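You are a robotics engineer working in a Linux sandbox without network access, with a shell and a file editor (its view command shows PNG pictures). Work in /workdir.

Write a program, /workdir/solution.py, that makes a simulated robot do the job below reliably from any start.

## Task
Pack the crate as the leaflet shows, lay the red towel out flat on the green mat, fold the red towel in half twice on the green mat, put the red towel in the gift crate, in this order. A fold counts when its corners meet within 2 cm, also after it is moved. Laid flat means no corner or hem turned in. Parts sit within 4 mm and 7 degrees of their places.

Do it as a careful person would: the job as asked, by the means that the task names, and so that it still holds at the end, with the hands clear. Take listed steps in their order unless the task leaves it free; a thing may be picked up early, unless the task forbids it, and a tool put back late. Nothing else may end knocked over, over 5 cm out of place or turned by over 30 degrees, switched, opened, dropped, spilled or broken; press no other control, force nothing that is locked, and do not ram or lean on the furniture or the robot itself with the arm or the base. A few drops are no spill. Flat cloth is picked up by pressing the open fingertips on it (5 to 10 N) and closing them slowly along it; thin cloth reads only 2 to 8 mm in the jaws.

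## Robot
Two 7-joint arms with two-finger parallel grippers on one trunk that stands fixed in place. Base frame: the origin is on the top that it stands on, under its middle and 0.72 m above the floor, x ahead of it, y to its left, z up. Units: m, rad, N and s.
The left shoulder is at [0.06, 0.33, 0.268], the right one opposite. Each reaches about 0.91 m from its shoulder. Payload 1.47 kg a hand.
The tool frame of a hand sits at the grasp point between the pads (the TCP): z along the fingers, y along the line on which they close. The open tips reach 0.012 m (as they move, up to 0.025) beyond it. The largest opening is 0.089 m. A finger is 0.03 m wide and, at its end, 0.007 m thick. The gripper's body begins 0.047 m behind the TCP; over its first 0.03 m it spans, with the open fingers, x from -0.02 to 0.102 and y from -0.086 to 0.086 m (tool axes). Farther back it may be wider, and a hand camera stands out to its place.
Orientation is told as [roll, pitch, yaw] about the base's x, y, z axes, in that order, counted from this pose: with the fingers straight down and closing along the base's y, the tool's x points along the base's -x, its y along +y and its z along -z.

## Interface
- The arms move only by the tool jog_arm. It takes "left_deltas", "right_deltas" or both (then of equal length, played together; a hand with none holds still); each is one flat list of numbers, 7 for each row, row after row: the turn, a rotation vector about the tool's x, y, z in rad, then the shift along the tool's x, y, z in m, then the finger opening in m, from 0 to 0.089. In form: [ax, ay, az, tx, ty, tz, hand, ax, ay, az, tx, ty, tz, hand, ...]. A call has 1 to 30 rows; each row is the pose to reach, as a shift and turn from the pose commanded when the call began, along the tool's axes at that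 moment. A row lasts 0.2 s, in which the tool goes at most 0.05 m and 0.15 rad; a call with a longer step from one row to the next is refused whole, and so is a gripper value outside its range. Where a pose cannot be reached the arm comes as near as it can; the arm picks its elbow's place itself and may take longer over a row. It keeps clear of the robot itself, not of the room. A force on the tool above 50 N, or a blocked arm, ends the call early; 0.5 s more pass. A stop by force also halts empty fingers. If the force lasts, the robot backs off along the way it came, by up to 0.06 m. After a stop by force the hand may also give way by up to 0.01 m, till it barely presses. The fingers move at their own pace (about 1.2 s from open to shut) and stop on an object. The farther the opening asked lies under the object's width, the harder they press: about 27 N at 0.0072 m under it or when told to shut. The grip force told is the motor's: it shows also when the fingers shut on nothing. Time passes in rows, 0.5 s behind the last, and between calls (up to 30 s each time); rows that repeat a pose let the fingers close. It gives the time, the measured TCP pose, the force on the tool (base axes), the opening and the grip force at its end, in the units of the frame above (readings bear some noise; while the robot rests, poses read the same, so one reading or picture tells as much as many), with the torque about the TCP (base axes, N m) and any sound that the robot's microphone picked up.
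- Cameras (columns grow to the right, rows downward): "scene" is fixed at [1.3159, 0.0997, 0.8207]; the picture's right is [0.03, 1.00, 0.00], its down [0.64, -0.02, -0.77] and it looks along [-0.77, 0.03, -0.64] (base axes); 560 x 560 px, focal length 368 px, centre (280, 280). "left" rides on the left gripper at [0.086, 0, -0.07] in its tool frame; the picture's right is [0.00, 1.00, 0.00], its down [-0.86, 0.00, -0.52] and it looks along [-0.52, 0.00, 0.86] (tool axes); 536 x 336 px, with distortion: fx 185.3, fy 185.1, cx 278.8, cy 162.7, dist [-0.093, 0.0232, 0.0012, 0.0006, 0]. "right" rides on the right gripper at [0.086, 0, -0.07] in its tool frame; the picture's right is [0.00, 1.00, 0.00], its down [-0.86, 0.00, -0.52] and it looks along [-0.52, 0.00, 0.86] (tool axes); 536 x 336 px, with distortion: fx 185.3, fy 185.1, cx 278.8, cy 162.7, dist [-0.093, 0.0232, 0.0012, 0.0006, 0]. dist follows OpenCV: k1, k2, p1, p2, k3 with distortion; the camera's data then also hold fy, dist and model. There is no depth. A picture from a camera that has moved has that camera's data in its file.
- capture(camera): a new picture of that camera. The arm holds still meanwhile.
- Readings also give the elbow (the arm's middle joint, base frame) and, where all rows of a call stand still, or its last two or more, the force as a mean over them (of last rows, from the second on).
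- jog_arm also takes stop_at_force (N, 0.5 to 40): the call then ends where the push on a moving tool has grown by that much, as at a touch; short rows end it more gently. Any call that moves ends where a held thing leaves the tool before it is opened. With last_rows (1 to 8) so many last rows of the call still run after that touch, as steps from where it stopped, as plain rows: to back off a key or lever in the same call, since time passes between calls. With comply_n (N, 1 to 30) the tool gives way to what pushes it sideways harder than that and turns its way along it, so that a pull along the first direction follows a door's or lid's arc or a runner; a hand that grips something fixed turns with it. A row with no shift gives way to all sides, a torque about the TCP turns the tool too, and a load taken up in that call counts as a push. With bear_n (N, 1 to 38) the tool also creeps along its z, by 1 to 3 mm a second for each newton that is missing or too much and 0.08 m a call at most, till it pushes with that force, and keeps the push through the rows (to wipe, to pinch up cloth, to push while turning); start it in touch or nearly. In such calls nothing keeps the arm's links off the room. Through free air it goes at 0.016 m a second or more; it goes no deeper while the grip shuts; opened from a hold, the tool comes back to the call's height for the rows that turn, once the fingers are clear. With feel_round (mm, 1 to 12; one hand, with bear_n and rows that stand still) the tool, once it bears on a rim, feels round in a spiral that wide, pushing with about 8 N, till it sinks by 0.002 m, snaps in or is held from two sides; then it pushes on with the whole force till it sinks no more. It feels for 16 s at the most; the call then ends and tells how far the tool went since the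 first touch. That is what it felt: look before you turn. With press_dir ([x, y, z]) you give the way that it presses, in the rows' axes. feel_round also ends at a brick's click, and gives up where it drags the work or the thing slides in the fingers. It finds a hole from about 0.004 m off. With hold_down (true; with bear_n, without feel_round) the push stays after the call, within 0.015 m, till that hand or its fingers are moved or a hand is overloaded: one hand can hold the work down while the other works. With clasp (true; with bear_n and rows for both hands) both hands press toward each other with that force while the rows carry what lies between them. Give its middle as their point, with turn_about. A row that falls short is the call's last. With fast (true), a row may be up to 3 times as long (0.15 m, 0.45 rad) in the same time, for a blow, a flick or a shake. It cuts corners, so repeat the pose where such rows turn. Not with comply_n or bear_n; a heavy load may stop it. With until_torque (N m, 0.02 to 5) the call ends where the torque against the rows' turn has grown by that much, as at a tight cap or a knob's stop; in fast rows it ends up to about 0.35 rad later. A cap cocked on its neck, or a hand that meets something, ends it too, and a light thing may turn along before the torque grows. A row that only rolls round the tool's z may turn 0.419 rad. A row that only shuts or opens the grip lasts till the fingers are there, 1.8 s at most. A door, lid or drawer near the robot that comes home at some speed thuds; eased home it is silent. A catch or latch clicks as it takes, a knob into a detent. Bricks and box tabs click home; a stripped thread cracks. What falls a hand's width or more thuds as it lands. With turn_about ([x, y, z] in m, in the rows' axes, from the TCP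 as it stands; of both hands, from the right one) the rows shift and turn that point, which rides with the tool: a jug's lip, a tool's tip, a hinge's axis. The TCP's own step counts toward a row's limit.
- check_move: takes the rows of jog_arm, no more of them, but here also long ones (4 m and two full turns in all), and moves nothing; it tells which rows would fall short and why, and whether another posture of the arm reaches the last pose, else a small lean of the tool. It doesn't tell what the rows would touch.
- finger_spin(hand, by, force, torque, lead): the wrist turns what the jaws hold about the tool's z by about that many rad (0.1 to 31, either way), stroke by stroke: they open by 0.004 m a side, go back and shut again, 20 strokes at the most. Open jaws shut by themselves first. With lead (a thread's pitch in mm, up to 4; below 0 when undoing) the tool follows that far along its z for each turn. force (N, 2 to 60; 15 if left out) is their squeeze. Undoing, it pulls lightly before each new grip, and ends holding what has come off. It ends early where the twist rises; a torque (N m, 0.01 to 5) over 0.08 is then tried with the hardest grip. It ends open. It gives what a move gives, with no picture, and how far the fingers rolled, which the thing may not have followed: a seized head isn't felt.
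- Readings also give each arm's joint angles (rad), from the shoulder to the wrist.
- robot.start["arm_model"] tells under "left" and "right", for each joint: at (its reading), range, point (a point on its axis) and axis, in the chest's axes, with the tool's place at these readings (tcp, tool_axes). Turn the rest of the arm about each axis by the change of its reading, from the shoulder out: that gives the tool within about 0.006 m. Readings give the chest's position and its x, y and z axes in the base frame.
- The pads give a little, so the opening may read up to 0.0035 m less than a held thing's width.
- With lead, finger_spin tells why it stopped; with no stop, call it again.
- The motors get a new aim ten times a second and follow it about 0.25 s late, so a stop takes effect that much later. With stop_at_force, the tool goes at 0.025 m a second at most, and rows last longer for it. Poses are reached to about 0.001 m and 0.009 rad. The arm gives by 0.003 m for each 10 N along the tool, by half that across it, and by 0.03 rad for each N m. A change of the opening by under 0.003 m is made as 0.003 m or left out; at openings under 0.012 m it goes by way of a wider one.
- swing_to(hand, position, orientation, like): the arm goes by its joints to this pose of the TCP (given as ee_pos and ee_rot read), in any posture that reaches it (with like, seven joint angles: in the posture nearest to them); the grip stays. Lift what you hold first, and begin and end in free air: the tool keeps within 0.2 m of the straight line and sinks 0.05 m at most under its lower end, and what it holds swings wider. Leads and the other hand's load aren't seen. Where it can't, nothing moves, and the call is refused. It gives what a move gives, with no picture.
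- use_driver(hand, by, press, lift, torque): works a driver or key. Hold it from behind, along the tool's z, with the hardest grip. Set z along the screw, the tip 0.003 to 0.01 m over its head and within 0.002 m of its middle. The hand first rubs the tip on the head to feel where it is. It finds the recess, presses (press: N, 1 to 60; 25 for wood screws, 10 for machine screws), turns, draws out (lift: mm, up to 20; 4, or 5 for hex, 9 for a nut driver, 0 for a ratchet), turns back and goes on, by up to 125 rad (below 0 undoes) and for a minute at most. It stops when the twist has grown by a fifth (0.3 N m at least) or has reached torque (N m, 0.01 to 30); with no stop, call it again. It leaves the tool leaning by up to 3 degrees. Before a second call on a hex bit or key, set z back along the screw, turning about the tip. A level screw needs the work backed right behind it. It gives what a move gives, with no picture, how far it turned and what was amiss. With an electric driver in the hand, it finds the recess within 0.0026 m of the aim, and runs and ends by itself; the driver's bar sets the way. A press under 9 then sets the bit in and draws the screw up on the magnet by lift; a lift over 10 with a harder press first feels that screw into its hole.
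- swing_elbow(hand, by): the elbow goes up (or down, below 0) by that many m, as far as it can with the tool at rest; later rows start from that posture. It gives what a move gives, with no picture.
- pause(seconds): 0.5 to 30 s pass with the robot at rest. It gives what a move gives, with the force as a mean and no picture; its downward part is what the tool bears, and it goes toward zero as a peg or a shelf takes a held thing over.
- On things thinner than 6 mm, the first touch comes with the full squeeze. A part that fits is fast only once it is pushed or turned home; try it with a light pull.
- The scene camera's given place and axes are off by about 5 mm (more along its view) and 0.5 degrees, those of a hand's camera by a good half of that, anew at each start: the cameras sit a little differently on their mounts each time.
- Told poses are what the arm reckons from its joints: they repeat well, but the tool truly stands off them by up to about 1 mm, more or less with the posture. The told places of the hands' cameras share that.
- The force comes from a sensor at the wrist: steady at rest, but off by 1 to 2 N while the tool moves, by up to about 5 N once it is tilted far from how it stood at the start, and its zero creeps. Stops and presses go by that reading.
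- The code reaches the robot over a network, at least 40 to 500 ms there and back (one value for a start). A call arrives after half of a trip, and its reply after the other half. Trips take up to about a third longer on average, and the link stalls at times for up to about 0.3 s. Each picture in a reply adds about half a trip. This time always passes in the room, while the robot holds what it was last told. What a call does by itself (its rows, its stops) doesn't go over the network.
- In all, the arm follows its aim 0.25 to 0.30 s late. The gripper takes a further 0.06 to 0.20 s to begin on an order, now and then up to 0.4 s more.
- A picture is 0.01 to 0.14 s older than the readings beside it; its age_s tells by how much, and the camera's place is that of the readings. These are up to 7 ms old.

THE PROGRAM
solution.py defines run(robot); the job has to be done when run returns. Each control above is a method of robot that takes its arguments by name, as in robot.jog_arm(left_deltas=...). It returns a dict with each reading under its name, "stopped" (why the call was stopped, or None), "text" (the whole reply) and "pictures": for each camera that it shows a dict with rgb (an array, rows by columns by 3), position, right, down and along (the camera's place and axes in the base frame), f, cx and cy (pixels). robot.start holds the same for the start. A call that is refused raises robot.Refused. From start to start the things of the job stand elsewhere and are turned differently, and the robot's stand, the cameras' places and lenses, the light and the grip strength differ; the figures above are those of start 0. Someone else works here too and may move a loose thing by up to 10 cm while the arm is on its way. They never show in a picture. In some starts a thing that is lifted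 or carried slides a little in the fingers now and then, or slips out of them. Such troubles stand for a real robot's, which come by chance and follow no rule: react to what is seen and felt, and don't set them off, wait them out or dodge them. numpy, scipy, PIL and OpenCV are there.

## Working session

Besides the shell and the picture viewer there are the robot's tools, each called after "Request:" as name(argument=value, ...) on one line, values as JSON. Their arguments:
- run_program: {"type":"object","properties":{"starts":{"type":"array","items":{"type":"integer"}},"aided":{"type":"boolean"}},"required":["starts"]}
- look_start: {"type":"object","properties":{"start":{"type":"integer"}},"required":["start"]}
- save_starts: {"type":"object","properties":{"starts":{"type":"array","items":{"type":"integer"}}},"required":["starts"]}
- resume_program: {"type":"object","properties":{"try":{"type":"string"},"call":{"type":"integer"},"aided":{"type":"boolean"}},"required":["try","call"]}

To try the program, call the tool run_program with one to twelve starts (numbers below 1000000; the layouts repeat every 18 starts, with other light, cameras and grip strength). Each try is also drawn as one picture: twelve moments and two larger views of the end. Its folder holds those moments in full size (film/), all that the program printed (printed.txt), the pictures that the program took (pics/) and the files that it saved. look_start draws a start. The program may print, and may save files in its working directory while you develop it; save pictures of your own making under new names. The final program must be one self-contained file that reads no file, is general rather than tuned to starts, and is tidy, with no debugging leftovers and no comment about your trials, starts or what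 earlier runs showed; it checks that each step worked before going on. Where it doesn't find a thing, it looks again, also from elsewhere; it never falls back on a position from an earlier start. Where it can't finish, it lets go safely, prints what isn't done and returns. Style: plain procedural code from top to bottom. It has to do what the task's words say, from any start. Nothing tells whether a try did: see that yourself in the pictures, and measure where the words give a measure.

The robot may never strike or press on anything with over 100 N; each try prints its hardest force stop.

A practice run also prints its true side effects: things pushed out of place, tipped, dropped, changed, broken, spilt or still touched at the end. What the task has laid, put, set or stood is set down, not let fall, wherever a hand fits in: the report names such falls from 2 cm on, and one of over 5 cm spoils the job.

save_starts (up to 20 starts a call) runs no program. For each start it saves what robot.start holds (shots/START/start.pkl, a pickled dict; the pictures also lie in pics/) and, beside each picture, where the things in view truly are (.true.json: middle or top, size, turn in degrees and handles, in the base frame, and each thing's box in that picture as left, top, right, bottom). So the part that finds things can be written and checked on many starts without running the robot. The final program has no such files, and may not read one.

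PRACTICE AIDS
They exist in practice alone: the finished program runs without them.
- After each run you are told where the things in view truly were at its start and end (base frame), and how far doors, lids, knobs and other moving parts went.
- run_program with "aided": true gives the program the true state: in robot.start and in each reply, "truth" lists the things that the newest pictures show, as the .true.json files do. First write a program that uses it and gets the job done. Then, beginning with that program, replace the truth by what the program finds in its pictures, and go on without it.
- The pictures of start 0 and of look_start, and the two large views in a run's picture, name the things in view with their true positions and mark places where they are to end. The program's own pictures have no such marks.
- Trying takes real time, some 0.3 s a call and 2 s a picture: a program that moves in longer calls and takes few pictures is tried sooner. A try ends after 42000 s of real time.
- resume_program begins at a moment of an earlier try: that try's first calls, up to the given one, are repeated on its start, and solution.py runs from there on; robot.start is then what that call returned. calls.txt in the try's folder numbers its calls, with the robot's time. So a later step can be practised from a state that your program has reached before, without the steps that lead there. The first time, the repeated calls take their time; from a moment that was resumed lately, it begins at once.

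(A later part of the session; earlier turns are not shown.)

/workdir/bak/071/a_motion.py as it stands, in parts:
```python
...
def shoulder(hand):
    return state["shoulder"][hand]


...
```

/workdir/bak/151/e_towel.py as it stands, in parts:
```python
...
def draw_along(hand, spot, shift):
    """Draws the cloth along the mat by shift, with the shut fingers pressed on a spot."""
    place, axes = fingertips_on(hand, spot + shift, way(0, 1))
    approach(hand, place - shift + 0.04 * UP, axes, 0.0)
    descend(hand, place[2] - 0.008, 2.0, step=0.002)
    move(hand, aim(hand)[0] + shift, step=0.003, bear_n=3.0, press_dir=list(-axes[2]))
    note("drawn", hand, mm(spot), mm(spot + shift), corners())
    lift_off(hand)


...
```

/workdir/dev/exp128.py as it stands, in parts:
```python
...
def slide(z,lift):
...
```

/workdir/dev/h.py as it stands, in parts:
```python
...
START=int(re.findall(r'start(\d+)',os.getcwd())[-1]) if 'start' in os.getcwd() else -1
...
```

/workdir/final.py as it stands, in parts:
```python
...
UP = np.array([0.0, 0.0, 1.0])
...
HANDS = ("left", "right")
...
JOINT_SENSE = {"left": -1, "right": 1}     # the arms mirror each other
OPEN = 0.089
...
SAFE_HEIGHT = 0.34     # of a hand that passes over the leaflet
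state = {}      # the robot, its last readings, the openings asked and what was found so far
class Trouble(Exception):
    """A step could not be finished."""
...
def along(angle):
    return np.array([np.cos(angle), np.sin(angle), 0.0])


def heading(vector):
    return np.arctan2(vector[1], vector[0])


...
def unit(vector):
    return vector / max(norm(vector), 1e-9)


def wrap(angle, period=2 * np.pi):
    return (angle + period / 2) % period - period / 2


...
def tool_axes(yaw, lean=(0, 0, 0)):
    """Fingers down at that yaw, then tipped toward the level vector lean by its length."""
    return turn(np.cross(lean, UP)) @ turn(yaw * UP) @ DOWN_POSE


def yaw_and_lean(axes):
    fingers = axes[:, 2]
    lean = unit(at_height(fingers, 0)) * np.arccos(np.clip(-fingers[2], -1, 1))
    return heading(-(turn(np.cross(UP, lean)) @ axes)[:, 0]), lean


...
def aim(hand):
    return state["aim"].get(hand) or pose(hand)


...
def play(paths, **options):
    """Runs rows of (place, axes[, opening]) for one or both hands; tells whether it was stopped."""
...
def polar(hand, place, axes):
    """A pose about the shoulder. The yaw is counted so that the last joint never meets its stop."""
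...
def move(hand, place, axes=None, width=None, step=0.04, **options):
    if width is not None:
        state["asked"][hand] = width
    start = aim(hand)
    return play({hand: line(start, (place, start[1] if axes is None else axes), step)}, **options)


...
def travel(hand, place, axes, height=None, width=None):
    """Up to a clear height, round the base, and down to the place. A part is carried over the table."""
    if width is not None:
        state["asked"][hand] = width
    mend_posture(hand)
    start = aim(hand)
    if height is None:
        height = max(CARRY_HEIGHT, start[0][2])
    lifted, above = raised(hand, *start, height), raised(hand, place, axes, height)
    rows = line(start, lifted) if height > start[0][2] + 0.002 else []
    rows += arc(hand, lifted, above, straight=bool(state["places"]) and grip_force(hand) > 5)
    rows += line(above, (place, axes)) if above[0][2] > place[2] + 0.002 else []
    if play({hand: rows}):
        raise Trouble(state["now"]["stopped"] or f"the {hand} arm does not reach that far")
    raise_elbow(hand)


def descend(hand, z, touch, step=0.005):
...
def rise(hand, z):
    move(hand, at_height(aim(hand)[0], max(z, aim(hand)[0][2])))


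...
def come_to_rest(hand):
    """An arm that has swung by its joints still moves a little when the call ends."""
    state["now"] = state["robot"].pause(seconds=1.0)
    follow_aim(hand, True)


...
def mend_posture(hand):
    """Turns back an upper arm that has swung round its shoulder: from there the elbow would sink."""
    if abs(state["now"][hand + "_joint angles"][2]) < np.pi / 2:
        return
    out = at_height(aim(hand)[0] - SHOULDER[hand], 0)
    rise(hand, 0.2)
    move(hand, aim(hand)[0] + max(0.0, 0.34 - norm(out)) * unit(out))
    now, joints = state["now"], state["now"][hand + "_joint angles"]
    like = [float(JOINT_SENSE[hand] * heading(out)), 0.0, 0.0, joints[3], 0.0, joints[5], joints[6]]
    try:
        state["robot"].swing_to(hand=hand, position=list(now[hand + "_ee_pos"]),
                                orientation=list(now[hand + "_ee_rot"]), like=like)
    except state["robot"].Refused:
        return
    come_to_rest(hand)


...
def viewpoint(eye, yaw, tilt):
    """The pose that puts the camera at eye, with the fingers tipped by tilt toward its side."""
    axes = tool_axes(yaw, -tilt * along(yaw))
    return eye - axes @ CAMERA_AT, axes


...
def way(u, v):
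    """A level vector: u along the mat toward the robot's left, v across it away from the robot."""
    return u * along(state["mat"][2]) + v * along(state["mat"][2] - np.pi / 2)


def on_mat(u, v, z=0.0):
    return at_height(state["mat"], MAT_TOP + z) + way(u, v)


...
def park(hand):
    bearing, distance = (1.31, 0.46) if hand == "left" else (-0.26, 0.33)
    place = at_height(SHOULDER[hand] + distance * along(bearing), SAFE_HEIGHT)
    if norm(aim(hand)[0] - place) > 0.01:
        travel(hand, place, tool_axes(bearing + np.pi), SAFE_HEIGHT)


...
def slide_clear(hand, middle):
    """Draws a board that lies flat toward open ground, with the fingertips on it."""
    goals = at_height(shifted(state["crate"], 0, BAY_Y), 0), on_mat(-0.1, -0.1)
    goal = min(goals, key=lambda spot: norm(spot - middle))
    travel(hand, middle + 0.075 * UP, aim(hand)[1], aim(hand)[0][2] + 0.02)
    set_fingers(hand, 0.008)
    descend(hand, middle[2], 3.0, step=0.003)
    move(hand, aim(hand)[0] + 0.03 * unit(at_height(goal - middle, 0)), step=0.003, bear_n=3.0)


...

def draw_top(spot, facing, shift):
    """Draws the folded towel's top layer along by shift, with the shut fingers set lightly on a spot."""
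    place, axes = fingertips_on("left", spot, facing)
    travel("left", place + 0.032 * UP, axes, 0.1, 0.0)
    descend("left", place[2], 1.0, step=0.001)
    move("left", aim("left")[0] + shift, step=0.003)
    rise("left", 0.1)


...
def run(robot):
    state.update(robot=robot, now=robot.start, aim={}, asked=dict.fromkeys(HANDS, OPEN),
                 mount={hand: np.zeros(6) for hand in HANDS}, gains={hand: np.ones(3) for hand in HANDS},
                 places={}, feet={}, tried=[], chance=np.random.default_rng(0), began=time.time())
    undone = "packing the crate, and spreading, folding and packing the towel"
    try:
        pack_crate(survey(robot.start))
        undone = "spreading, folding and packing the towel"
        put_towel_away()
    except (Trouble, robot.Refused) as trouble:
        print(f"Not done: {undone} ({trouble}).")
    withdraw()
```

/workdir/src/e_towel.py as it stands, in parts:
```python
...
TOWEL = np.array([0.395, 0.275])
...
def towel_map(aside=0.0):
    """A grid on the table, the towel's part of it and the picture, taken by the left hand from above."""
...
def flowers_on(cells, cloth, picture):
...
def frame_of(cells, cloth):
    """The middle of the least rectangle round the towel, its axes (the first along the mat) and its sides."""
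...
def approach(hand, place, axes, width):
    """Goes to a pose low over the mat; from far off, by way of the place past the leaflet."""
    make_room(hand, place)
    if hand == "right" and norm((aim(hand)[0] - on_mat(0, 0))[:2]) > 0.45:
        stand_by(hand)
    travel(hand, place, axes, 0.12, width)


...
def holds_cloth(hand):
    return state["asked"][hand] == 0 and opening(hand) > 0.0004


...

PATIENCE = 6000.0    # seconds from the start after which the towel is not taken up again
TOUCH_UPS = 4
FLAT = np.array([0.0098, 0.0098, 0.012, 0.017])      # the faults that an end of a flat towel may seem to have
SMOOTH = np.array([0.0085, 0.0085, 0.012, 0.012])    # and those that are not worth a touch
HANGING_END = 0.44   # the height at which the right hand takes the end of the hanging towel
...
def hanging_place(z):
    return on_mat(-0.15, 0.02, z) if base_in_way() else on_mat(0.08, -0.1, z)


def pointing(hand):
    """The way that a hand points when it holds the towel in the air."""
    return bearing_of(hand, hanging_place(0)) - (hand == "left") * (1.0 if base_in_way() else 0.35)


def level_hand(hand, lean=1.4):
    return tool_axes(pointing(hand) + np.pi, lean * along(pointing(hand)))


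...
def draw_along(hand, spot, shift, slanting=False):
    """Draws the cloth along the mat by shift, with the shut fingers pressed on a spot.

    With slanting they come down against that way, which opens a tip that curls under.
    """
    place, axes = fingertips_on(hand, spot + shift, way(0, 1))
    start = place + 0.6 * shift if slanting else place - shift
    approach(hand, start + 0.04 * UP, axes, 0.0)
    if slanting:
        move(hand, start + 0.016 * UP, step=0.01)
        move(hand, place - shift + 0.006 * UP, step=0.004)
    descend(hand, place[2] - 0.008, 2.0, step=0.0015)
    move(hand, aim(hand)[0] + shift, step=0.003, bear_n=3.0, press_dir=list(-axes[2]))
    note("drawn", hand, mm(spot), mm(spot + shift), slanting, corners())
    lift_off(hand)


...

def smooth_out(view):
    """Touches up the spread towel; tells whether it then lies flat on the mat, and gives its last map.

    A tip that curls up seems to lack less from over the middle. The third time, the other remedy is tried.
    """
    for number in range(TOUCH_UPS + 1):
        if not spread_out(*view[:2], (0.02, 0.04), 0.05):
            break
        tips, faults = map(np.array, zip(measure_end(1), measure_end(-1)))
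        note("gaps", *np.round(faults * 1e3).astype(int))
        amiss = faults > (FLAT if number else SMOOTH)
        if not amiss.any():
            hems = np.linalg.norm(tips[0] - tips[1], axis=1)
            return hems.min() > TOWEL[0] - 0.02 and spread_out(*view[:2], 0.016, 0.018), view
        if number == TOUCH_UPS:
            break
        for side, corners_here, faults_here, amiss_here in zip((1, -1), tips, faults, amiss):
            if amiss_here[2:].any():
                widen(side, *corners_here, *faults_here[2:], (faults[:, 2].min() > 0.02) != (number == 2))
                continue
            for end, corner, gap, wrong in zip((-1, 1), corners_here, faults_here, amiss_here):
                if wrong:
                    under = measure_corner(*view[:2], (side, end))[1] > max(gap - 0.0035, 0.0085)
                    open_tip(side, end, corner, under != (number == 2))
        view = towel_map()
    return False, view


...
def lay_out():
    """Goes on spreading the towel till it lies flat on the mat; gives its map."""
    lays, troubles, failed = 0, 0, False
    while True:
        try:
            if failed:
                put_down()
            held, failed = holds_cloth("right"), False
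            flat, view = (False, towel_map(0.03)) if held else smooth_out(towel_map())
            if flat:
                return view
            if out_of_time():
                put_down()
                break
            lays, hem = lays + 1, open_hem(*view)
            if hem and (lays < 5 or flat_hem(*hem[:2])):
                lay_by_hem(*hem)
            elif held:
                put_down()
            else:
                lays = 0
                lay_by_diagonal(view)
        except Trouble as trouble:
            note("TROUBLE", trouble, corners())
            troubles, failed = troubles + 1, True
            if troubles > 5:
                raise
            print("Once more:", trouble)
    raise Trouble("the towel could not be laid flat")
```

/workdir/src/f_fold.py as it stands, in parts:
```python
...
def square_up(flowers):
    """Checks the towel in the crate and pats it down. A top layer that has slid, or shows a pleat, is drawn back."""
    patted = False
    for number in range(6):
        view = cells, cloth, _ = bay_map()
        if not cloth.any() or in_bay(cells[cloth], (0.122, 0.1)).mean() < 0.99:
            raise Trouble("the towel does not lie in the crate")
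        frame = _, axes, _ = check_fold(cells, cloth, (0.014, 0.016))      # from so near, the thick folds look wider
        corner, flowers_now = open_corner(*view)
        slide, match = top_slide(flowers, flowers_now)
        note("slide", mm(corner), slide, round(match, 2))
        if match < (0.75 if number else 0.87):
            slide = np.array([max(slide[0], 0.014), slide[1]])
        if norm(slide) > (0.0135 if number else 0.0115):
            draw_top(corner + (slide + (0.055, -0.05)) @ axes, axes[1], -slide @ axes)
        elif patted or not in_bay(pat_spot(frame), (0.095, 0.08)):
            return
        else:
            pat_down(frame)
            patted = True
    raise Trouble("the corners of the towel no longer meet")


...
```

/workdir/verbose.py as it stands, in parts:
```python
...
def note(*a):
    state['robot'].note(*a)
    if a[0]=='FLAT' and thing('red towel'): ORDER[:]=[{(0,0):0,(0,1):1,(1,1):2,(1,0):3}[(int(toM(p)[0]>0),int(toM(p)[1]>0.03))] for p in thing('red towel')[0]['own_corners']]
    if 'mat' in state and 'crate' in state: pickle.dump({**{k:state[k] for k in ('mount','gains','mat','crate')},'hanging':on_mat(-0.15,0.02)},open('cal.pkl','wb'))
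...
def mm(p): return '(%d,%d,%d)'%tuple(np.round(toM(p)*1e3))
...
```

View /tmp/v4.png

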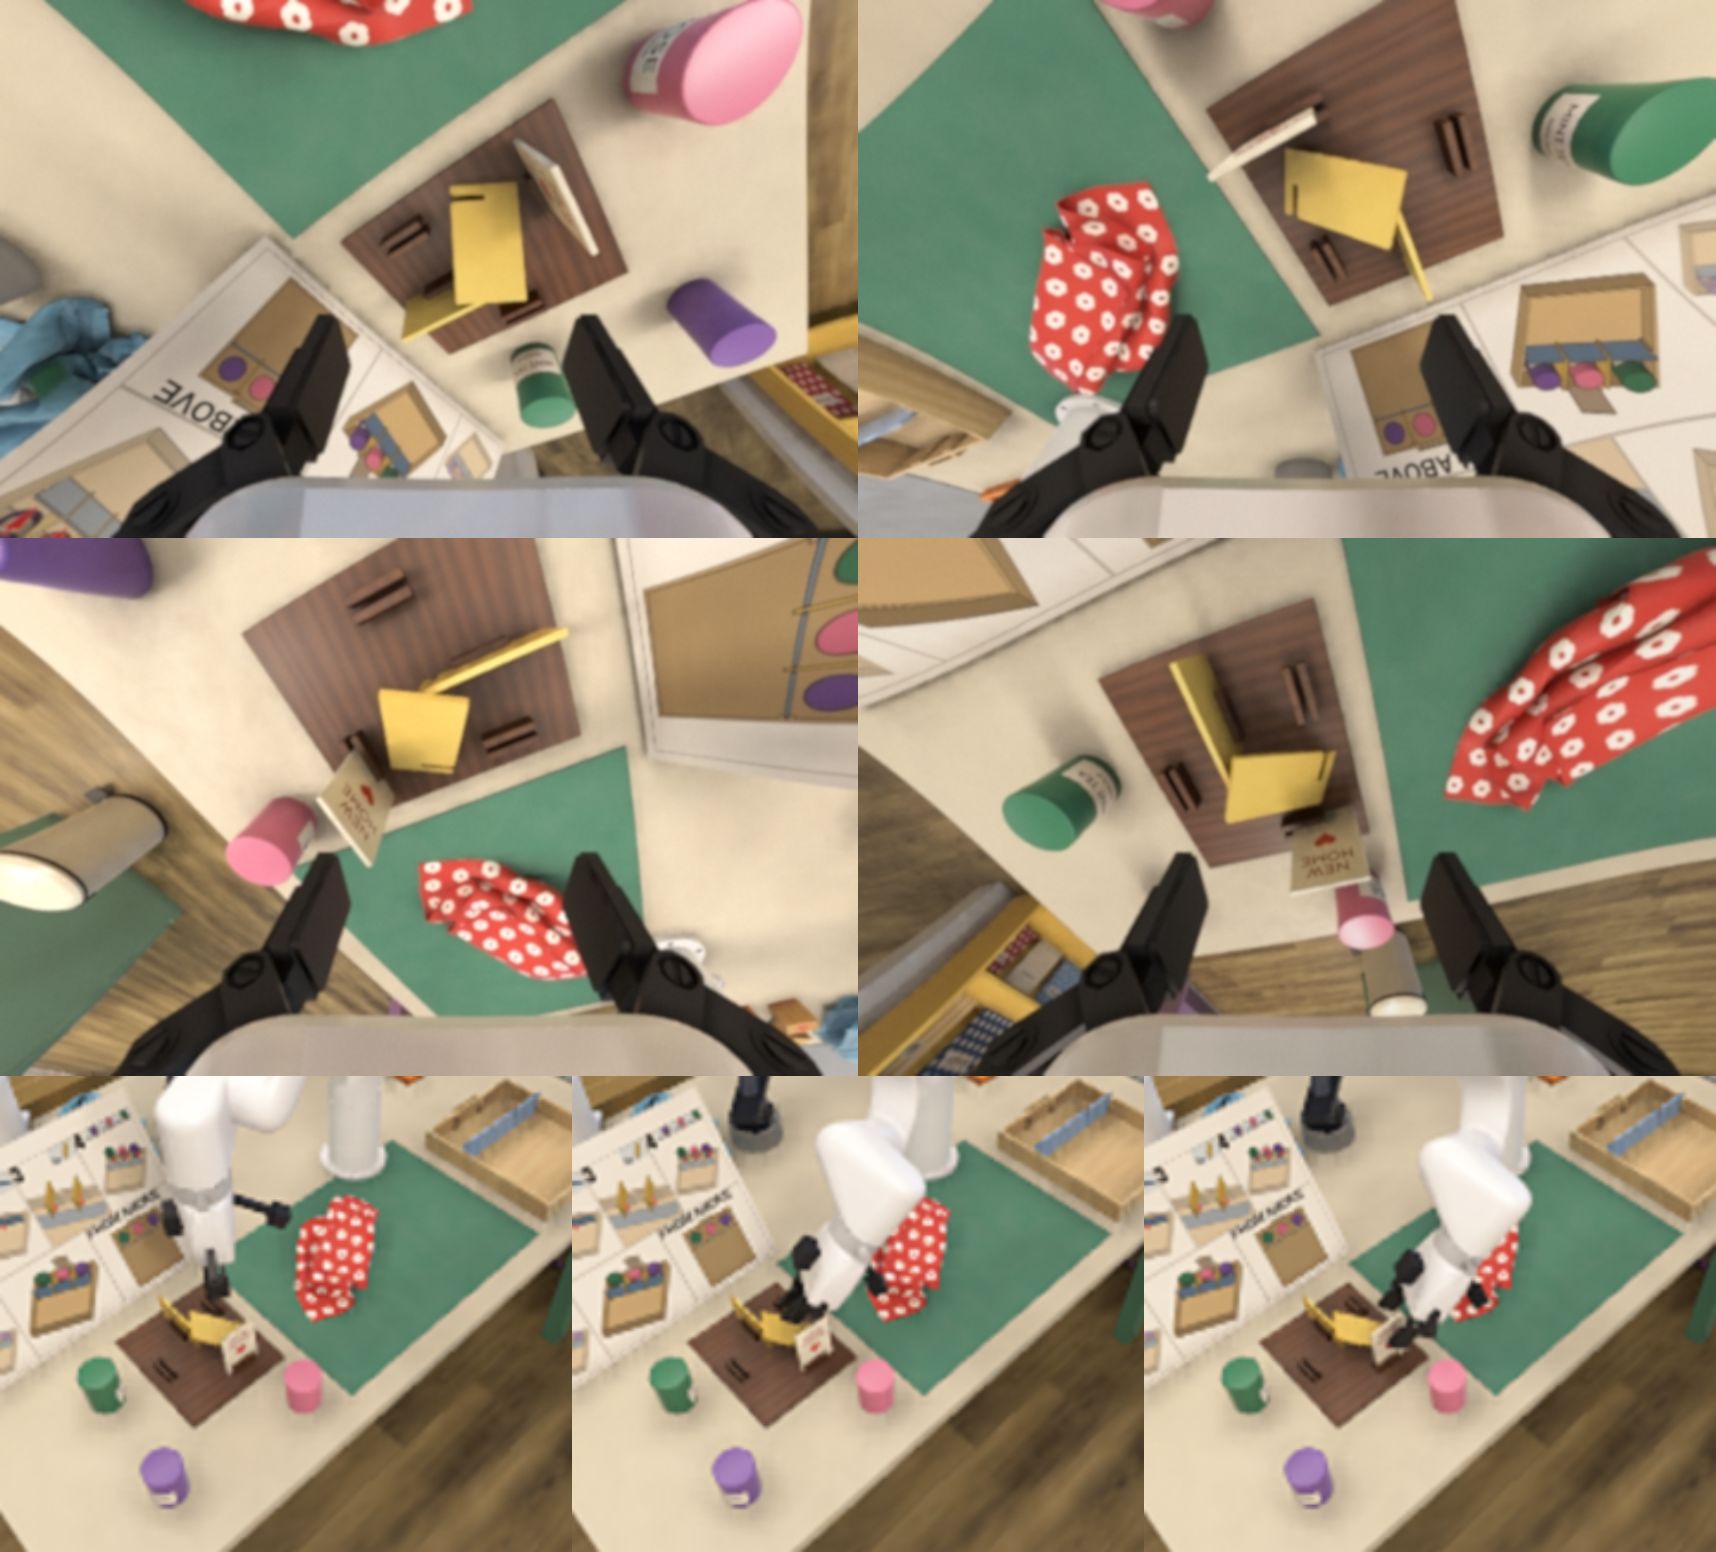

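```bash
cd /workdir; python - <<'E'
import sys; sys.path.insert(0,'dev'); from ed import F
with F('d_pack.py') as f:
    f.rep('''"""Draws a board that lies flat toward open ground, with the fingertips on it."""''','''"""Draws a board that lies flat or aslant toward open ground, with the upright fingers on it."""''')
    f.rep("travel(hand, middle + 0.075 * UP, aim(hand)[1], aim(hand)[0][2] + 0.02)","travel(hand, middle + 0.075 * UP, tool_axes(yaw_and_lean(aim(hand)[1])[0]), aim(hand)[0][2] + 0.02)")
with F('a_motion.py') as f:
    f.rep('''    if play({hand: rows}):
        raise Trouble(state["now"]["stopped"] or f"the {hand} arm does not reach that far")
''','''    if play({hand: rows}):
        state["shortfalls"][hand] += not state["now"]["stopped"]
        raise Trouble(state["now"]["stopped"] or f"the {hand} arm does not reach that far")
    state["shortfalls"][hand] = 0
''')
    f.rep('''    """Turns back an upper arm that has swung round its shoulder: from there the elbow would sink."""
    if abs(state["now"][hand + "_joint angles"][2]) < np.pi / 2:
        return
''','''    """Swings an arm into its plain posture if it keeps falling short, or has swung round its shoulder."""
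    stuck = state["shortfalls"][hand] > 1
    if abs(state["now"][hand + "_joint angles"][2]) < np.pi / 2 and not stuck:
        return
''')
    f.rep("    rise(hand, 0.2)\n","    rise(hand, SAFE_HEIGHT + 0.05 if stuck else 0.2)\n")
    f.rep('''    now, joints = state["now"], state["now"][hand + "_joint angles"]
    like = [float(JOINT_SENSE[hand] * heading(out)), 0.0, 0.0, joints[3], 0.0, joints[5], joints[6]]
''','''    now, joints = state["now"], state["now"][hand + "_joint angles"]
    base, wrist = (JOINT_SENSE[hand] * float(angle) for angle in (heading(out), np.pi - polar(hand, *aim(hand))[3]))
    like = [base, 0.0, 0.0, joints[3], 0.0, abs(joints[5]), wrist]
''')
with F('g_run.py') as f:
    f.rep('''                 places={}, feet={}, tried=[], chance=np.random.default_rng(0), began=time.time())''','''                 shortfalls=dict.fromkeys(HANDS, 0), places={}, feet={}, tried=[],
                 chance=np.random.default_rng(0), began=time.time())''')
with F('e_towel.py') as f:
    f.rep('''    start = place + 0.6 * shift if slanting else place - shift
    approach(hand, start + 0.04 * UP, axes, 0.0)
    if slanting:
        move(hand, start + 0.016 * UP, step=0.01)
''','''    approach(hand, place - shift + 0.04 * UP, axes, 0.0)
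    if slanting:
        move(hand, place + 0.3 * shift + 0.028 * UP, step=0.006)
        move(hand, place + 0.6 * shift + 0.016 * UP, step=0.006)
''')
    f.rep("def smooth_out(view):","def smooth_out(view, rounds):")
    f.rep("    for number in range(TOUCH_UPS + 1):","    for number in range(rounds + 1):")
    f.rep("amiss = faults > (FLAT if number else SMOOTH)","amiss = faults > (SMOOTH if number == 0 < rounds else FLAT)")
    f.rep("        if number == TOUCH_UPS:","        if number == rounds:")
    f.rep('''            held, failed = holds_cloth("right"), False
            flat, view = (False, towel_map(0.03)) if held else smooth_out(towel_map())''','''            held, rounds, failed = holds_cloth("right"), 0 if failed else TOUCH_UPS, False
            flat, view = (False, towel_map(0.03)) if held else smooth_out(towel_map(), rounds)''')
    f.rep("PATIENCE = 6000.0    #","PATIENCE = 18000.0   #")
with F('f_fold.py') as f:
    f.rep('''def draw_top(spot, facing, shift):''','''def top_skew(cells, cloth, picture):
    """How far the upper half lies to the far side of the lower one at the open end, told by its outer flowers."""
    middle, axes, _ = frame_of(cells, cloth)
    flowers, covered = ((points - middle) @ axes.T for points in (flowers_on(cells, cloth, picture), cells[cloth]))
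    outer = flowers[abs(flowers[:, 0] + 0.068) < 0.023, 1].max(initial=0.0215)
    centre = np.percentile(covered[abs(covered[:, 0] + 0.07) < 0.015, 1], [1, 99]).mean()
    return 2 * wrap(outer - centre - 0.052, TOWEL[1] / 9)


def draw_top(spot, facing, shift):''')
    f.rep('''        note("slide", mm(corner), slide, round(match, 2))
''','''        slide[1] = max(slide[1], top_skew(*view), key=abs)
        note("slide", mm(corner), slide, round(match, 2), top_skew(*view))
''')
E
python build.py; python dev/lint.py final.py | grep -v shadows; cp final.py solution.py; cat verbose.py; cat dev/extra.py | head -40; grep -n "def survey" -A32 src/d_pack.py | cut -d- -f2-; grep -h "out of reach" runs/1[45]*/log.txt | grep -v " swing " | cut -c1-260 | head
```

```text
2370 lines
DUPLICATES set()
undefined set()
unused {'run', '_'}
long []
"python verbose.py [minutes]: self-contained solution.py that keeps the notes and writes log.txt"
import glob,sys
s='\n\n'.join(open(f).read() for f in sorted(glob.glob('/workdir/src/*.py')))
h=open('/workdir/dev/h.py').read(); spy=h[h.index('class Spy'):h.index('def source')]
spy=spy.replace("t=time.time(); s.n+=1","t=time.time(); s.n+=1\n            if t-T0[0]>%d: raise TimeoutError('practice time is up')"%(60*int(sys.argv[1])))
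s+='''

import time,pickle,traceback
np.set_printoptions(precision=4,suppress=True,linewidth=170)
T0=[0]
'''+spy+'''
def note(*a):
    state['robot'].note(*a)
    if a[0]=='FLAT' and thing('red towel'): ORDER[:]=[{(0,0):0,(0,1):1,(1,1):2,(1,0):3}[(int(toM(p)[0]>0),int(toM(p)[1]>0.03))] for p in thing('red towel')[0]['own_corners']]
    if 'mat' in state and 'crate' in state: pickle.dump({**{k:state[k] for k in ('mount','gains','mat','crate')},'hanging':on_mat(-0.15,0.02)},open('cal.pkl','wb'))
def thing(name): return [t for t in state['robot'].truth or [] if t['name']==name]
def toM(p):
    d=np.array(p)-on_mat(0,0); return np.array([d@way(1,0),d@way(0,1),d[2]])
def mm(p): return '(%d,%d,%d)'%tuple(np.round(toM(p)*1e3))
def corners():
    t=thing('red towel')
    return (' '.join(map(mm,t[0]['own_corners'])),t[0]['lies_open'],t[0]['top_z']) if t else ''
def rel():
    t=thing('red towel')
    if not t: return ''
    c=np.array([toM(p) for p in t[0]['own_corners']])*1e3; c=c[np.argsort(ORDER)] if ORDER else c
    return ' '.join('(%d,%d,%d)'%tuple(p) for p in np.round(np.r_[c[:1],c[1:]-c[0]*[1,1,0]])), round(max(norm(a-b) for a in c for b in c)), t[0]['top_z']
ORDER=[]
def part(name): return [(t['centre'],t['yaw'],t['tilt'],t['foot_top_z'][0]) for t in thing(name.replace("first ","").replace("second ",""))]
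job=run
def run(robot):
    T0[0]=time.time()
    try: job(Spy(robot))
    except Exception as e:
        print('CRASH',repr(e)); note('FAILED',repr(e),[(x.name,x.lineno) for x in traceback.extract_tb(e.__traceback__)][1:7])
    note('END',round((time.time()-T0[0])/60),'min',time.strftime('%H:%M'))
'''
if len(sys.argv)>2: s+='\nimport os,re\nSTART=int((re.findall(r"start(\\d+)",os.getcwd()) or [0])[-1])\n'+open(sys.argv[2]).read()
open('/workdir/solution.py','w').write(s)
def pack_crate(pictures): pass
67:def survey(start):
    """Looks over the table with both hands, finds the mat and the crate, and gives the pictures."""
    pictures = [prepared(start["pictures"][hand], hand) for hand in HANDS] + look_along("right", [0.35])
    park("right")
    pictures += look_along("left", [-0.52, 0.26, 1.05, 1.83])
    mat = find("green mat", spot_mat, pictures)
    mat[2] += np.pi * (along(mat[2] - np.pi / 2)[:2] @ mat[:2] < 0)
    state["mat"] = mat
    pictures = balance_colours(pictures)
    measure_crate(find("crate", spot_crate, pictures), calibrate=True)
    state["mat"] = fit([picture for picture in pictures if picture["hand"] == "left"],
                       mat_outline(), "green", mat, (4, 2.5))[0]
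    note("mat", state["mat"])
    return pictures


def measure_crate(guess, calibrate=False):
    """Finds which way round the crate stands; with calibrate also, on its edges, how the left camera sits."""
    outline = crate_outline()
    for z, least in ((0.25, 0.87), (0.28, 0.8)):
        pictures = views_round("left", guess, z)
        guesses = [shifted(guess, 0, y, yaw) for yaw in (0, np.pi) for y in (-0.012, 0, 0.012)]
        place = best_fit(pictures[:1], outline, "wood", guesses, (9, 5, 3, 2))[0]
        place = fit(pictures, outline, "wood", place, (9, 7))[0]
        place = fit(pictures, outline, "wood", place, (8, 6, 4), calibrate=calibrate)[0]
        place = best_fit(pictures, outline, "wood", [place, shifted(place, 0, 0, np.pi)], (2, 1.5))[0]
        place, share = fit(pictures, outline, "wood", place, (3, 2, 1.5), calibrate=calibrate)
        note("crate", place, round(share, 2), state["mount"]["left"] * 1e3, len(pictures))
        if share > (least if calibrate else 0.5):
            state["crate"] = place
            return
        state["mount"]["left"] *= not calibrate
    raise Trouble("the crate could not be measured")
# TROUBLE the tea tin lies out of reach
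# TROUBLE the tea tin lies out of reach
# TROUBLE the tea tin lies out of reach
# TROUBLE the tea tin lies out of reach
# TROUBLE the tea tin lies out of reach
# TROUBLE the tea tin lies out of reach
# TROUBLE the tea tin lies out of reach
# TROUBLE the tea tin lies out of reach
# TROUBLE the tea tin lies out of reach
# TROUBLE the tea tin lies out of reach
```

```bash
cd /workdir; cat > dev/extra.py <<'E'
def attempt(f,*a):
    try: f(*a); note('OK',f.__name__)
    except (Trouble,state['robot'].Refused) as e: note('TROUBLE',f.__name__,e)
def survey(start):
    state['mat']=np.array([0.665,0.055,np.pi/2]) if START%18==7 else np.array([0.29,0.368,2.3562]); state['crate']=np.array([0.0364,0.658,5.4974])
def pack_crate(p): pass
def withdraw(): pass
def put_towel_away():
    global holds_cloth
    if START==1008:
        travel('left',*viewpoint(on_mat(-0.16,0.035,0.36),heading(way(0,-1)),0.2),0.2,OPEN)
        for c in ([0.087,0.42,0.003],[0.1,0.41,0.003],[0.075,0.43,0.003]): attempt(open_tip,1,-1,np.array(c),True)
    elif START==1009:
        move('left',np.array([0.95,0.5,0.3])); note(state['now']['text'][:300]); rise('right',0.42); note(state['now']['text'][:300])
        park('right'); attempt(park,'left')
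        attempt(open_tip,-1,-1,on_mat(-0.2,-0.125),True)
    elif START==2023:
        park('right'); travel('left',hanging_place(0.84),level_hand('left',1.55),0.5)
        ahead=along(pointing('right')); travel('right',hanging_place(HANGING_END)-0.17*ahead,level_hand('right'),0.0,OPEN)
        move('right',hanging_place(0.5)-0.09*ahead,level_hand('right',1.6)); move('right',hanging_place(0.5)+0.06*ahead,step=0.02)
        holds_cloth=lambda h: state['asked'][h]==0
        state['asked']=dict.fromkeys(HANDS,0); slant=unit(way(1,-0.15))
        attempt(hold_out,on_mat(-0.22,-0.07,0.38),slant,0.33,0.03,(-slant,slant)); attempt(put_down)
    else:
        move('right',on_mat(-0.14,-0.11,0.34),tool_axes(1.35+np.pi)); now=state['now']; q=now['right_joint angles']
        try:
            state['robot'].swing_to(hand='right',position=list(now['right_ee_pos']),orientation=list(now['right_ee_rot']),like=[q[0],q[1],q[2],q[3],float(q[4]-np.sign(q[4])*np.pi),-q[5],float(wrap(q[6]+np.pi))]); come_to_rest('right')
        except state['robot'].Refused as e: note('REFUSED',e)
        for k in range(3): attempt(stand_by,'right')
        state['shortfalls']['right']=2; attempt(park,'right')
trial=run
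def run(robot):
    trial(robot); raise RuntimeError('end of a motion test, not a solution')
E
python verbose.py 3 dev/extra.py
```

```text
(no output)
```

Request:
run_program(starts=[1008,1009,2023,2005], aided=true)

```text
start 1008: the program crashed; ended at 53 s after 31 calls; force stops 0; side effects: none; picture: runs/153_start1008/film.png
truly, at the start (base frame, m): long divider middle [0.544, 0.056, 0.031], turned -135.0 degrees; short divider middle [0.47, 0.067, 0.031], turned -135.0 degrees; short divider middle [0.428, 0.11, 0.031], turned -135.0 degrees; greeting board middle [0.527, 0.166, 0.049], turned 135.0 degrees; tea tin middle [0.68, 0.007, 0.035], turned -120.0 degrees; candle tin middle [0.754, 0.131, 0.031], turned 161.0 degrees; cocoa tin middle [0.668, 0.228, 0.033], turned 122.0 degrees; red towel middle [0.336, 0.376, 0.029], its own corners [[0.353, 0.35, 0.004], [0.265, 0.429, 0.004], [0.355, 0.317, 0.061], [0.426, 0.279, 0.004]], 21% lying open; green mat top [0.29, 0.368, 0.003], turned 135.0 degrees; gift crate leaflet middle [0.383, -0.144, 0.133], turned 133.0 degrees
truly, at the end (base frame, m): long divider middle [0.544, 0.056, 0.031], turned -135.0 degrees; short divider middle [0.47, 0.067, 0.031], turned -135.0 degrees; short divider middle [0.428, 0.11, 0.031], turned -135.0 degrees; greeting board middle [0.527, 0.166, 0.049], turned 135.0 degrees; tea tin middle [0.68, 0.007, 0.035], turned -120.0 degrees; candle tin middle [0.754, 0.131, 0.031], turned 161.0 degrees; cocoa tin middle [0.668, 0.228, 0.033], turned 122.0 degrees; red towel middle [0.336, 0.376, 0.029], its own corners [[0.353, 0.35, 0.004], [0.265, 0.429, 0.004], [0.355, 0.317, 0.061], [0.426, 0.279, 0.004]], 21% lying open; green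 mat top [0.29, 0.368, 0.003], turned 135.0 degrees; gift crate top [0.064, 0.686, 0.005], turned 135.0 degrees; gift crate middle [0.032, 0.654, 0.021], turned 135.0 degrees; gift crate leaflet middle [0.383, -0.144, 0.133], turned 133.0 degrees
Traceback (most recent call last):
  File "solution.py", line 2505, in run
    trial(robot); raise RuntimeError('end of a motion test, not a solution')
                  ^^^^^^^^^^^^^^^^^^^^^^^^^^^^^^^^^^^^^^^^^^^^^^^^^^^^^^^^^^
RuntimeError: end of a motion test, not a solution

start 1009: the simulator could not run this start; take another

start 2023: the program crashed; ended at 50 s after 15 calls; force stops 0; side effects: none; picture: runs/153_start2023/film.png
truly, at the start (base frame, m): long divider middle [0.65, -0.345, 0.031], turned 180.0 degrees; short divider middle [0.58, -0.285, 0.031], turned -180.0 degrees; short divider middle [0.58, -0.225, 0.031], turned -180.0 degrees; greeting board middle [0.69, -0.255, 0.049], turned 90.0 degrees; tea tin middle [0.806, -0.333, 0.035], turned 111.0 degrees; candle tin middle [0.635, -0.418, 0.031], turned 14.0 degrees; cocoa tin middle [0.758, -0.226, 0.033], turned 87.0 degrees; red towel middle [0.648, 0.08, 0.027], its own corners [[0.683, 0.072, 0.004], [0.615, 0.154, 0.004], [0.63, 0.007, 0.049], [0.678, -0.069, 0.004]], 21% lying open; green mat top [0.665, 0.055, 0.003], turned 90.0 degrees; gift crate top [0.73, 0.44, 0.005], turned 90.0 degrees; gift crate leaflet middle [0.432, -0.325, 0.136], turned 89.0 degrees
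truly, at the end (base frame, m): long divider middle [0.65, -0.345, 0.031], turned 180.0 degrees; short divider middle [0.58, -0.285, 0.031], turned -180.0 degrees; short divider middle [0.58, -0.225, 0.031], turned -180.0 degrees; greeting board middle [0.69, -0.255, 0.049], turned 90.0 degrees; tea tin middle [0.806, -0.333, 0.035], turned 111.0 degrees; candle tin middle [0.635, -0.418, 0.031], turned 14.0 degrees; cocoa tin middle [0.758, -0.226, 0.033], turned 87.0 degrees; red towel middle [0.648, 0.08, 0.027], its own corners [[0.683, 0.072, 0.004], [0.615, 0.154, 0.004], [0.63, 0.007, 0.049], [0.678, -0.069, 0.004]], 21% lying open; green mat top [0.665, 0.055, 0.003], turned 90.0 degrees; gift crate top [0.73, 0.44, 0.005], turned 90.0 degrees; gift crate leaflet middle [0.432, -0.325, 0.136], turned 89.0 degrees; gift crate middle [0.685, 0.44, 0.021], turned 90.0 degrees
Traceback (most recent call last):
  File "solution.py", line 2505, in run
    trial(robot); raise RuntimeError('end of a motion test, not a solution')
                  ^^^^^^^^^^^^^^^^^^^^^^^^^^^^^^^^^^^^^^^^^^^^^^^^^^^^^^^^^^
RuntimeError: end of a motion test, not a solution

start 2005: the program crashed; ended at 34 s after 15 calls; force stops 0; side effects: none; picture: runs/153_start2005/film.png
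truly, at the start (base frame, m): long divider middle [0.65, -0.345, 0.031], turned 180.0 degrees; short divider middle [0.58, -0.285, 0.031], turned -180.0 degrees; short divider middle [0.58, -0.225, 0.031], turned -180.0 degrees; greeting board middle [0.69, -0.255, 0.049], turned 90.0 degrees; tea tin middle [0.806, -0.333, 0.035], turned 111.0 degrees; candle tin middle [0.635, -0.418, 0.031], turned 14.0 degrees; cocoa tin middle [0.758, -0.226, 0.033], turned 87.0 degrees; red towel middle [0.648, 0.08, 0.027], its own corners [[0.683, 0.072, 0.004], [0.615, 0.154, 0.004], [0.63, 0.007, 0.049], [0.678, -0.069, 0.004]], 21% lying open; green mat top [0.665, 0.055, 0.003], turned 90.0 degrees; gift crate top [0.73, 0.44, 0.005], turned 90.0 degrees; square stamp middle [0.26, 0.47, 0.016], turned -78.0 degrees; gift crate leaflet middle [0.432, -0.325, 0.136], turned 89.0 degrees; gift crate middle [0.685, 0.44, 0.021], turned 90.0 degrees; oblong stamp middle [0.26, 0.55, 0.016], turned -20.0 degrees
truly, at the end (base frame, m): long divider middle [0.654, -0.345, 0.031], turned -180.0 degrees; short divider middle [0.586, -0.285, 0.031], turned -180.0 degrees; short divider middle [0.591, -0.225, 0.031], turned -180.0 degrees; greeting board middle [0.69, -0.255, 0.049], turned 90.0 degrees; tea tin middle [0.806, -0.333, 0.035], turned 111.0 degrees; candle tin middle [0.635, -0.418, 0.031], turned 14.0 degrees; cocoa tin middle [0.758, -0.226, 0.033], turned 87.0 degrees; red towel middle [0.648, 0.08, 0.027], its own corners [[0.683, 0.072, 0.004], [0.615, 0.154, 0.004], [0.63, 0.007, 0.049], [0.678, -0.069, 0.004]], 21% lying open; green mat top [0.665, 0.055, 0.003], turned 90.0 degrees; gift crate top [0.73, 0.44, 0.005], turned 90.0 degrees; gift crate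 leaflet middle [0.437, -0.32, 0.136], turned 85.0 degrees; square stamp middle [0.26, 0.47, 0.016], turned -78.0 degrees; gift crate middle [0.685, 0.44, 0.021], turned 90.0 degrees; oblong stamp middle [0.26, 0.55, 0.016], turned -20.0 degrees
Traceback (most recent call last):
  File "solution.py", line 2505, in run
    trial(robot); raise RuntimeError('end of a motion test, not a solution')
                  ^^^^^^^^^^^^^^^^^^^^^^^^^^^^^^^^^^^^^^^^^^^^^^^^^^^^^^^^^^
RuntimeError: end of a motion test, not a solution
```

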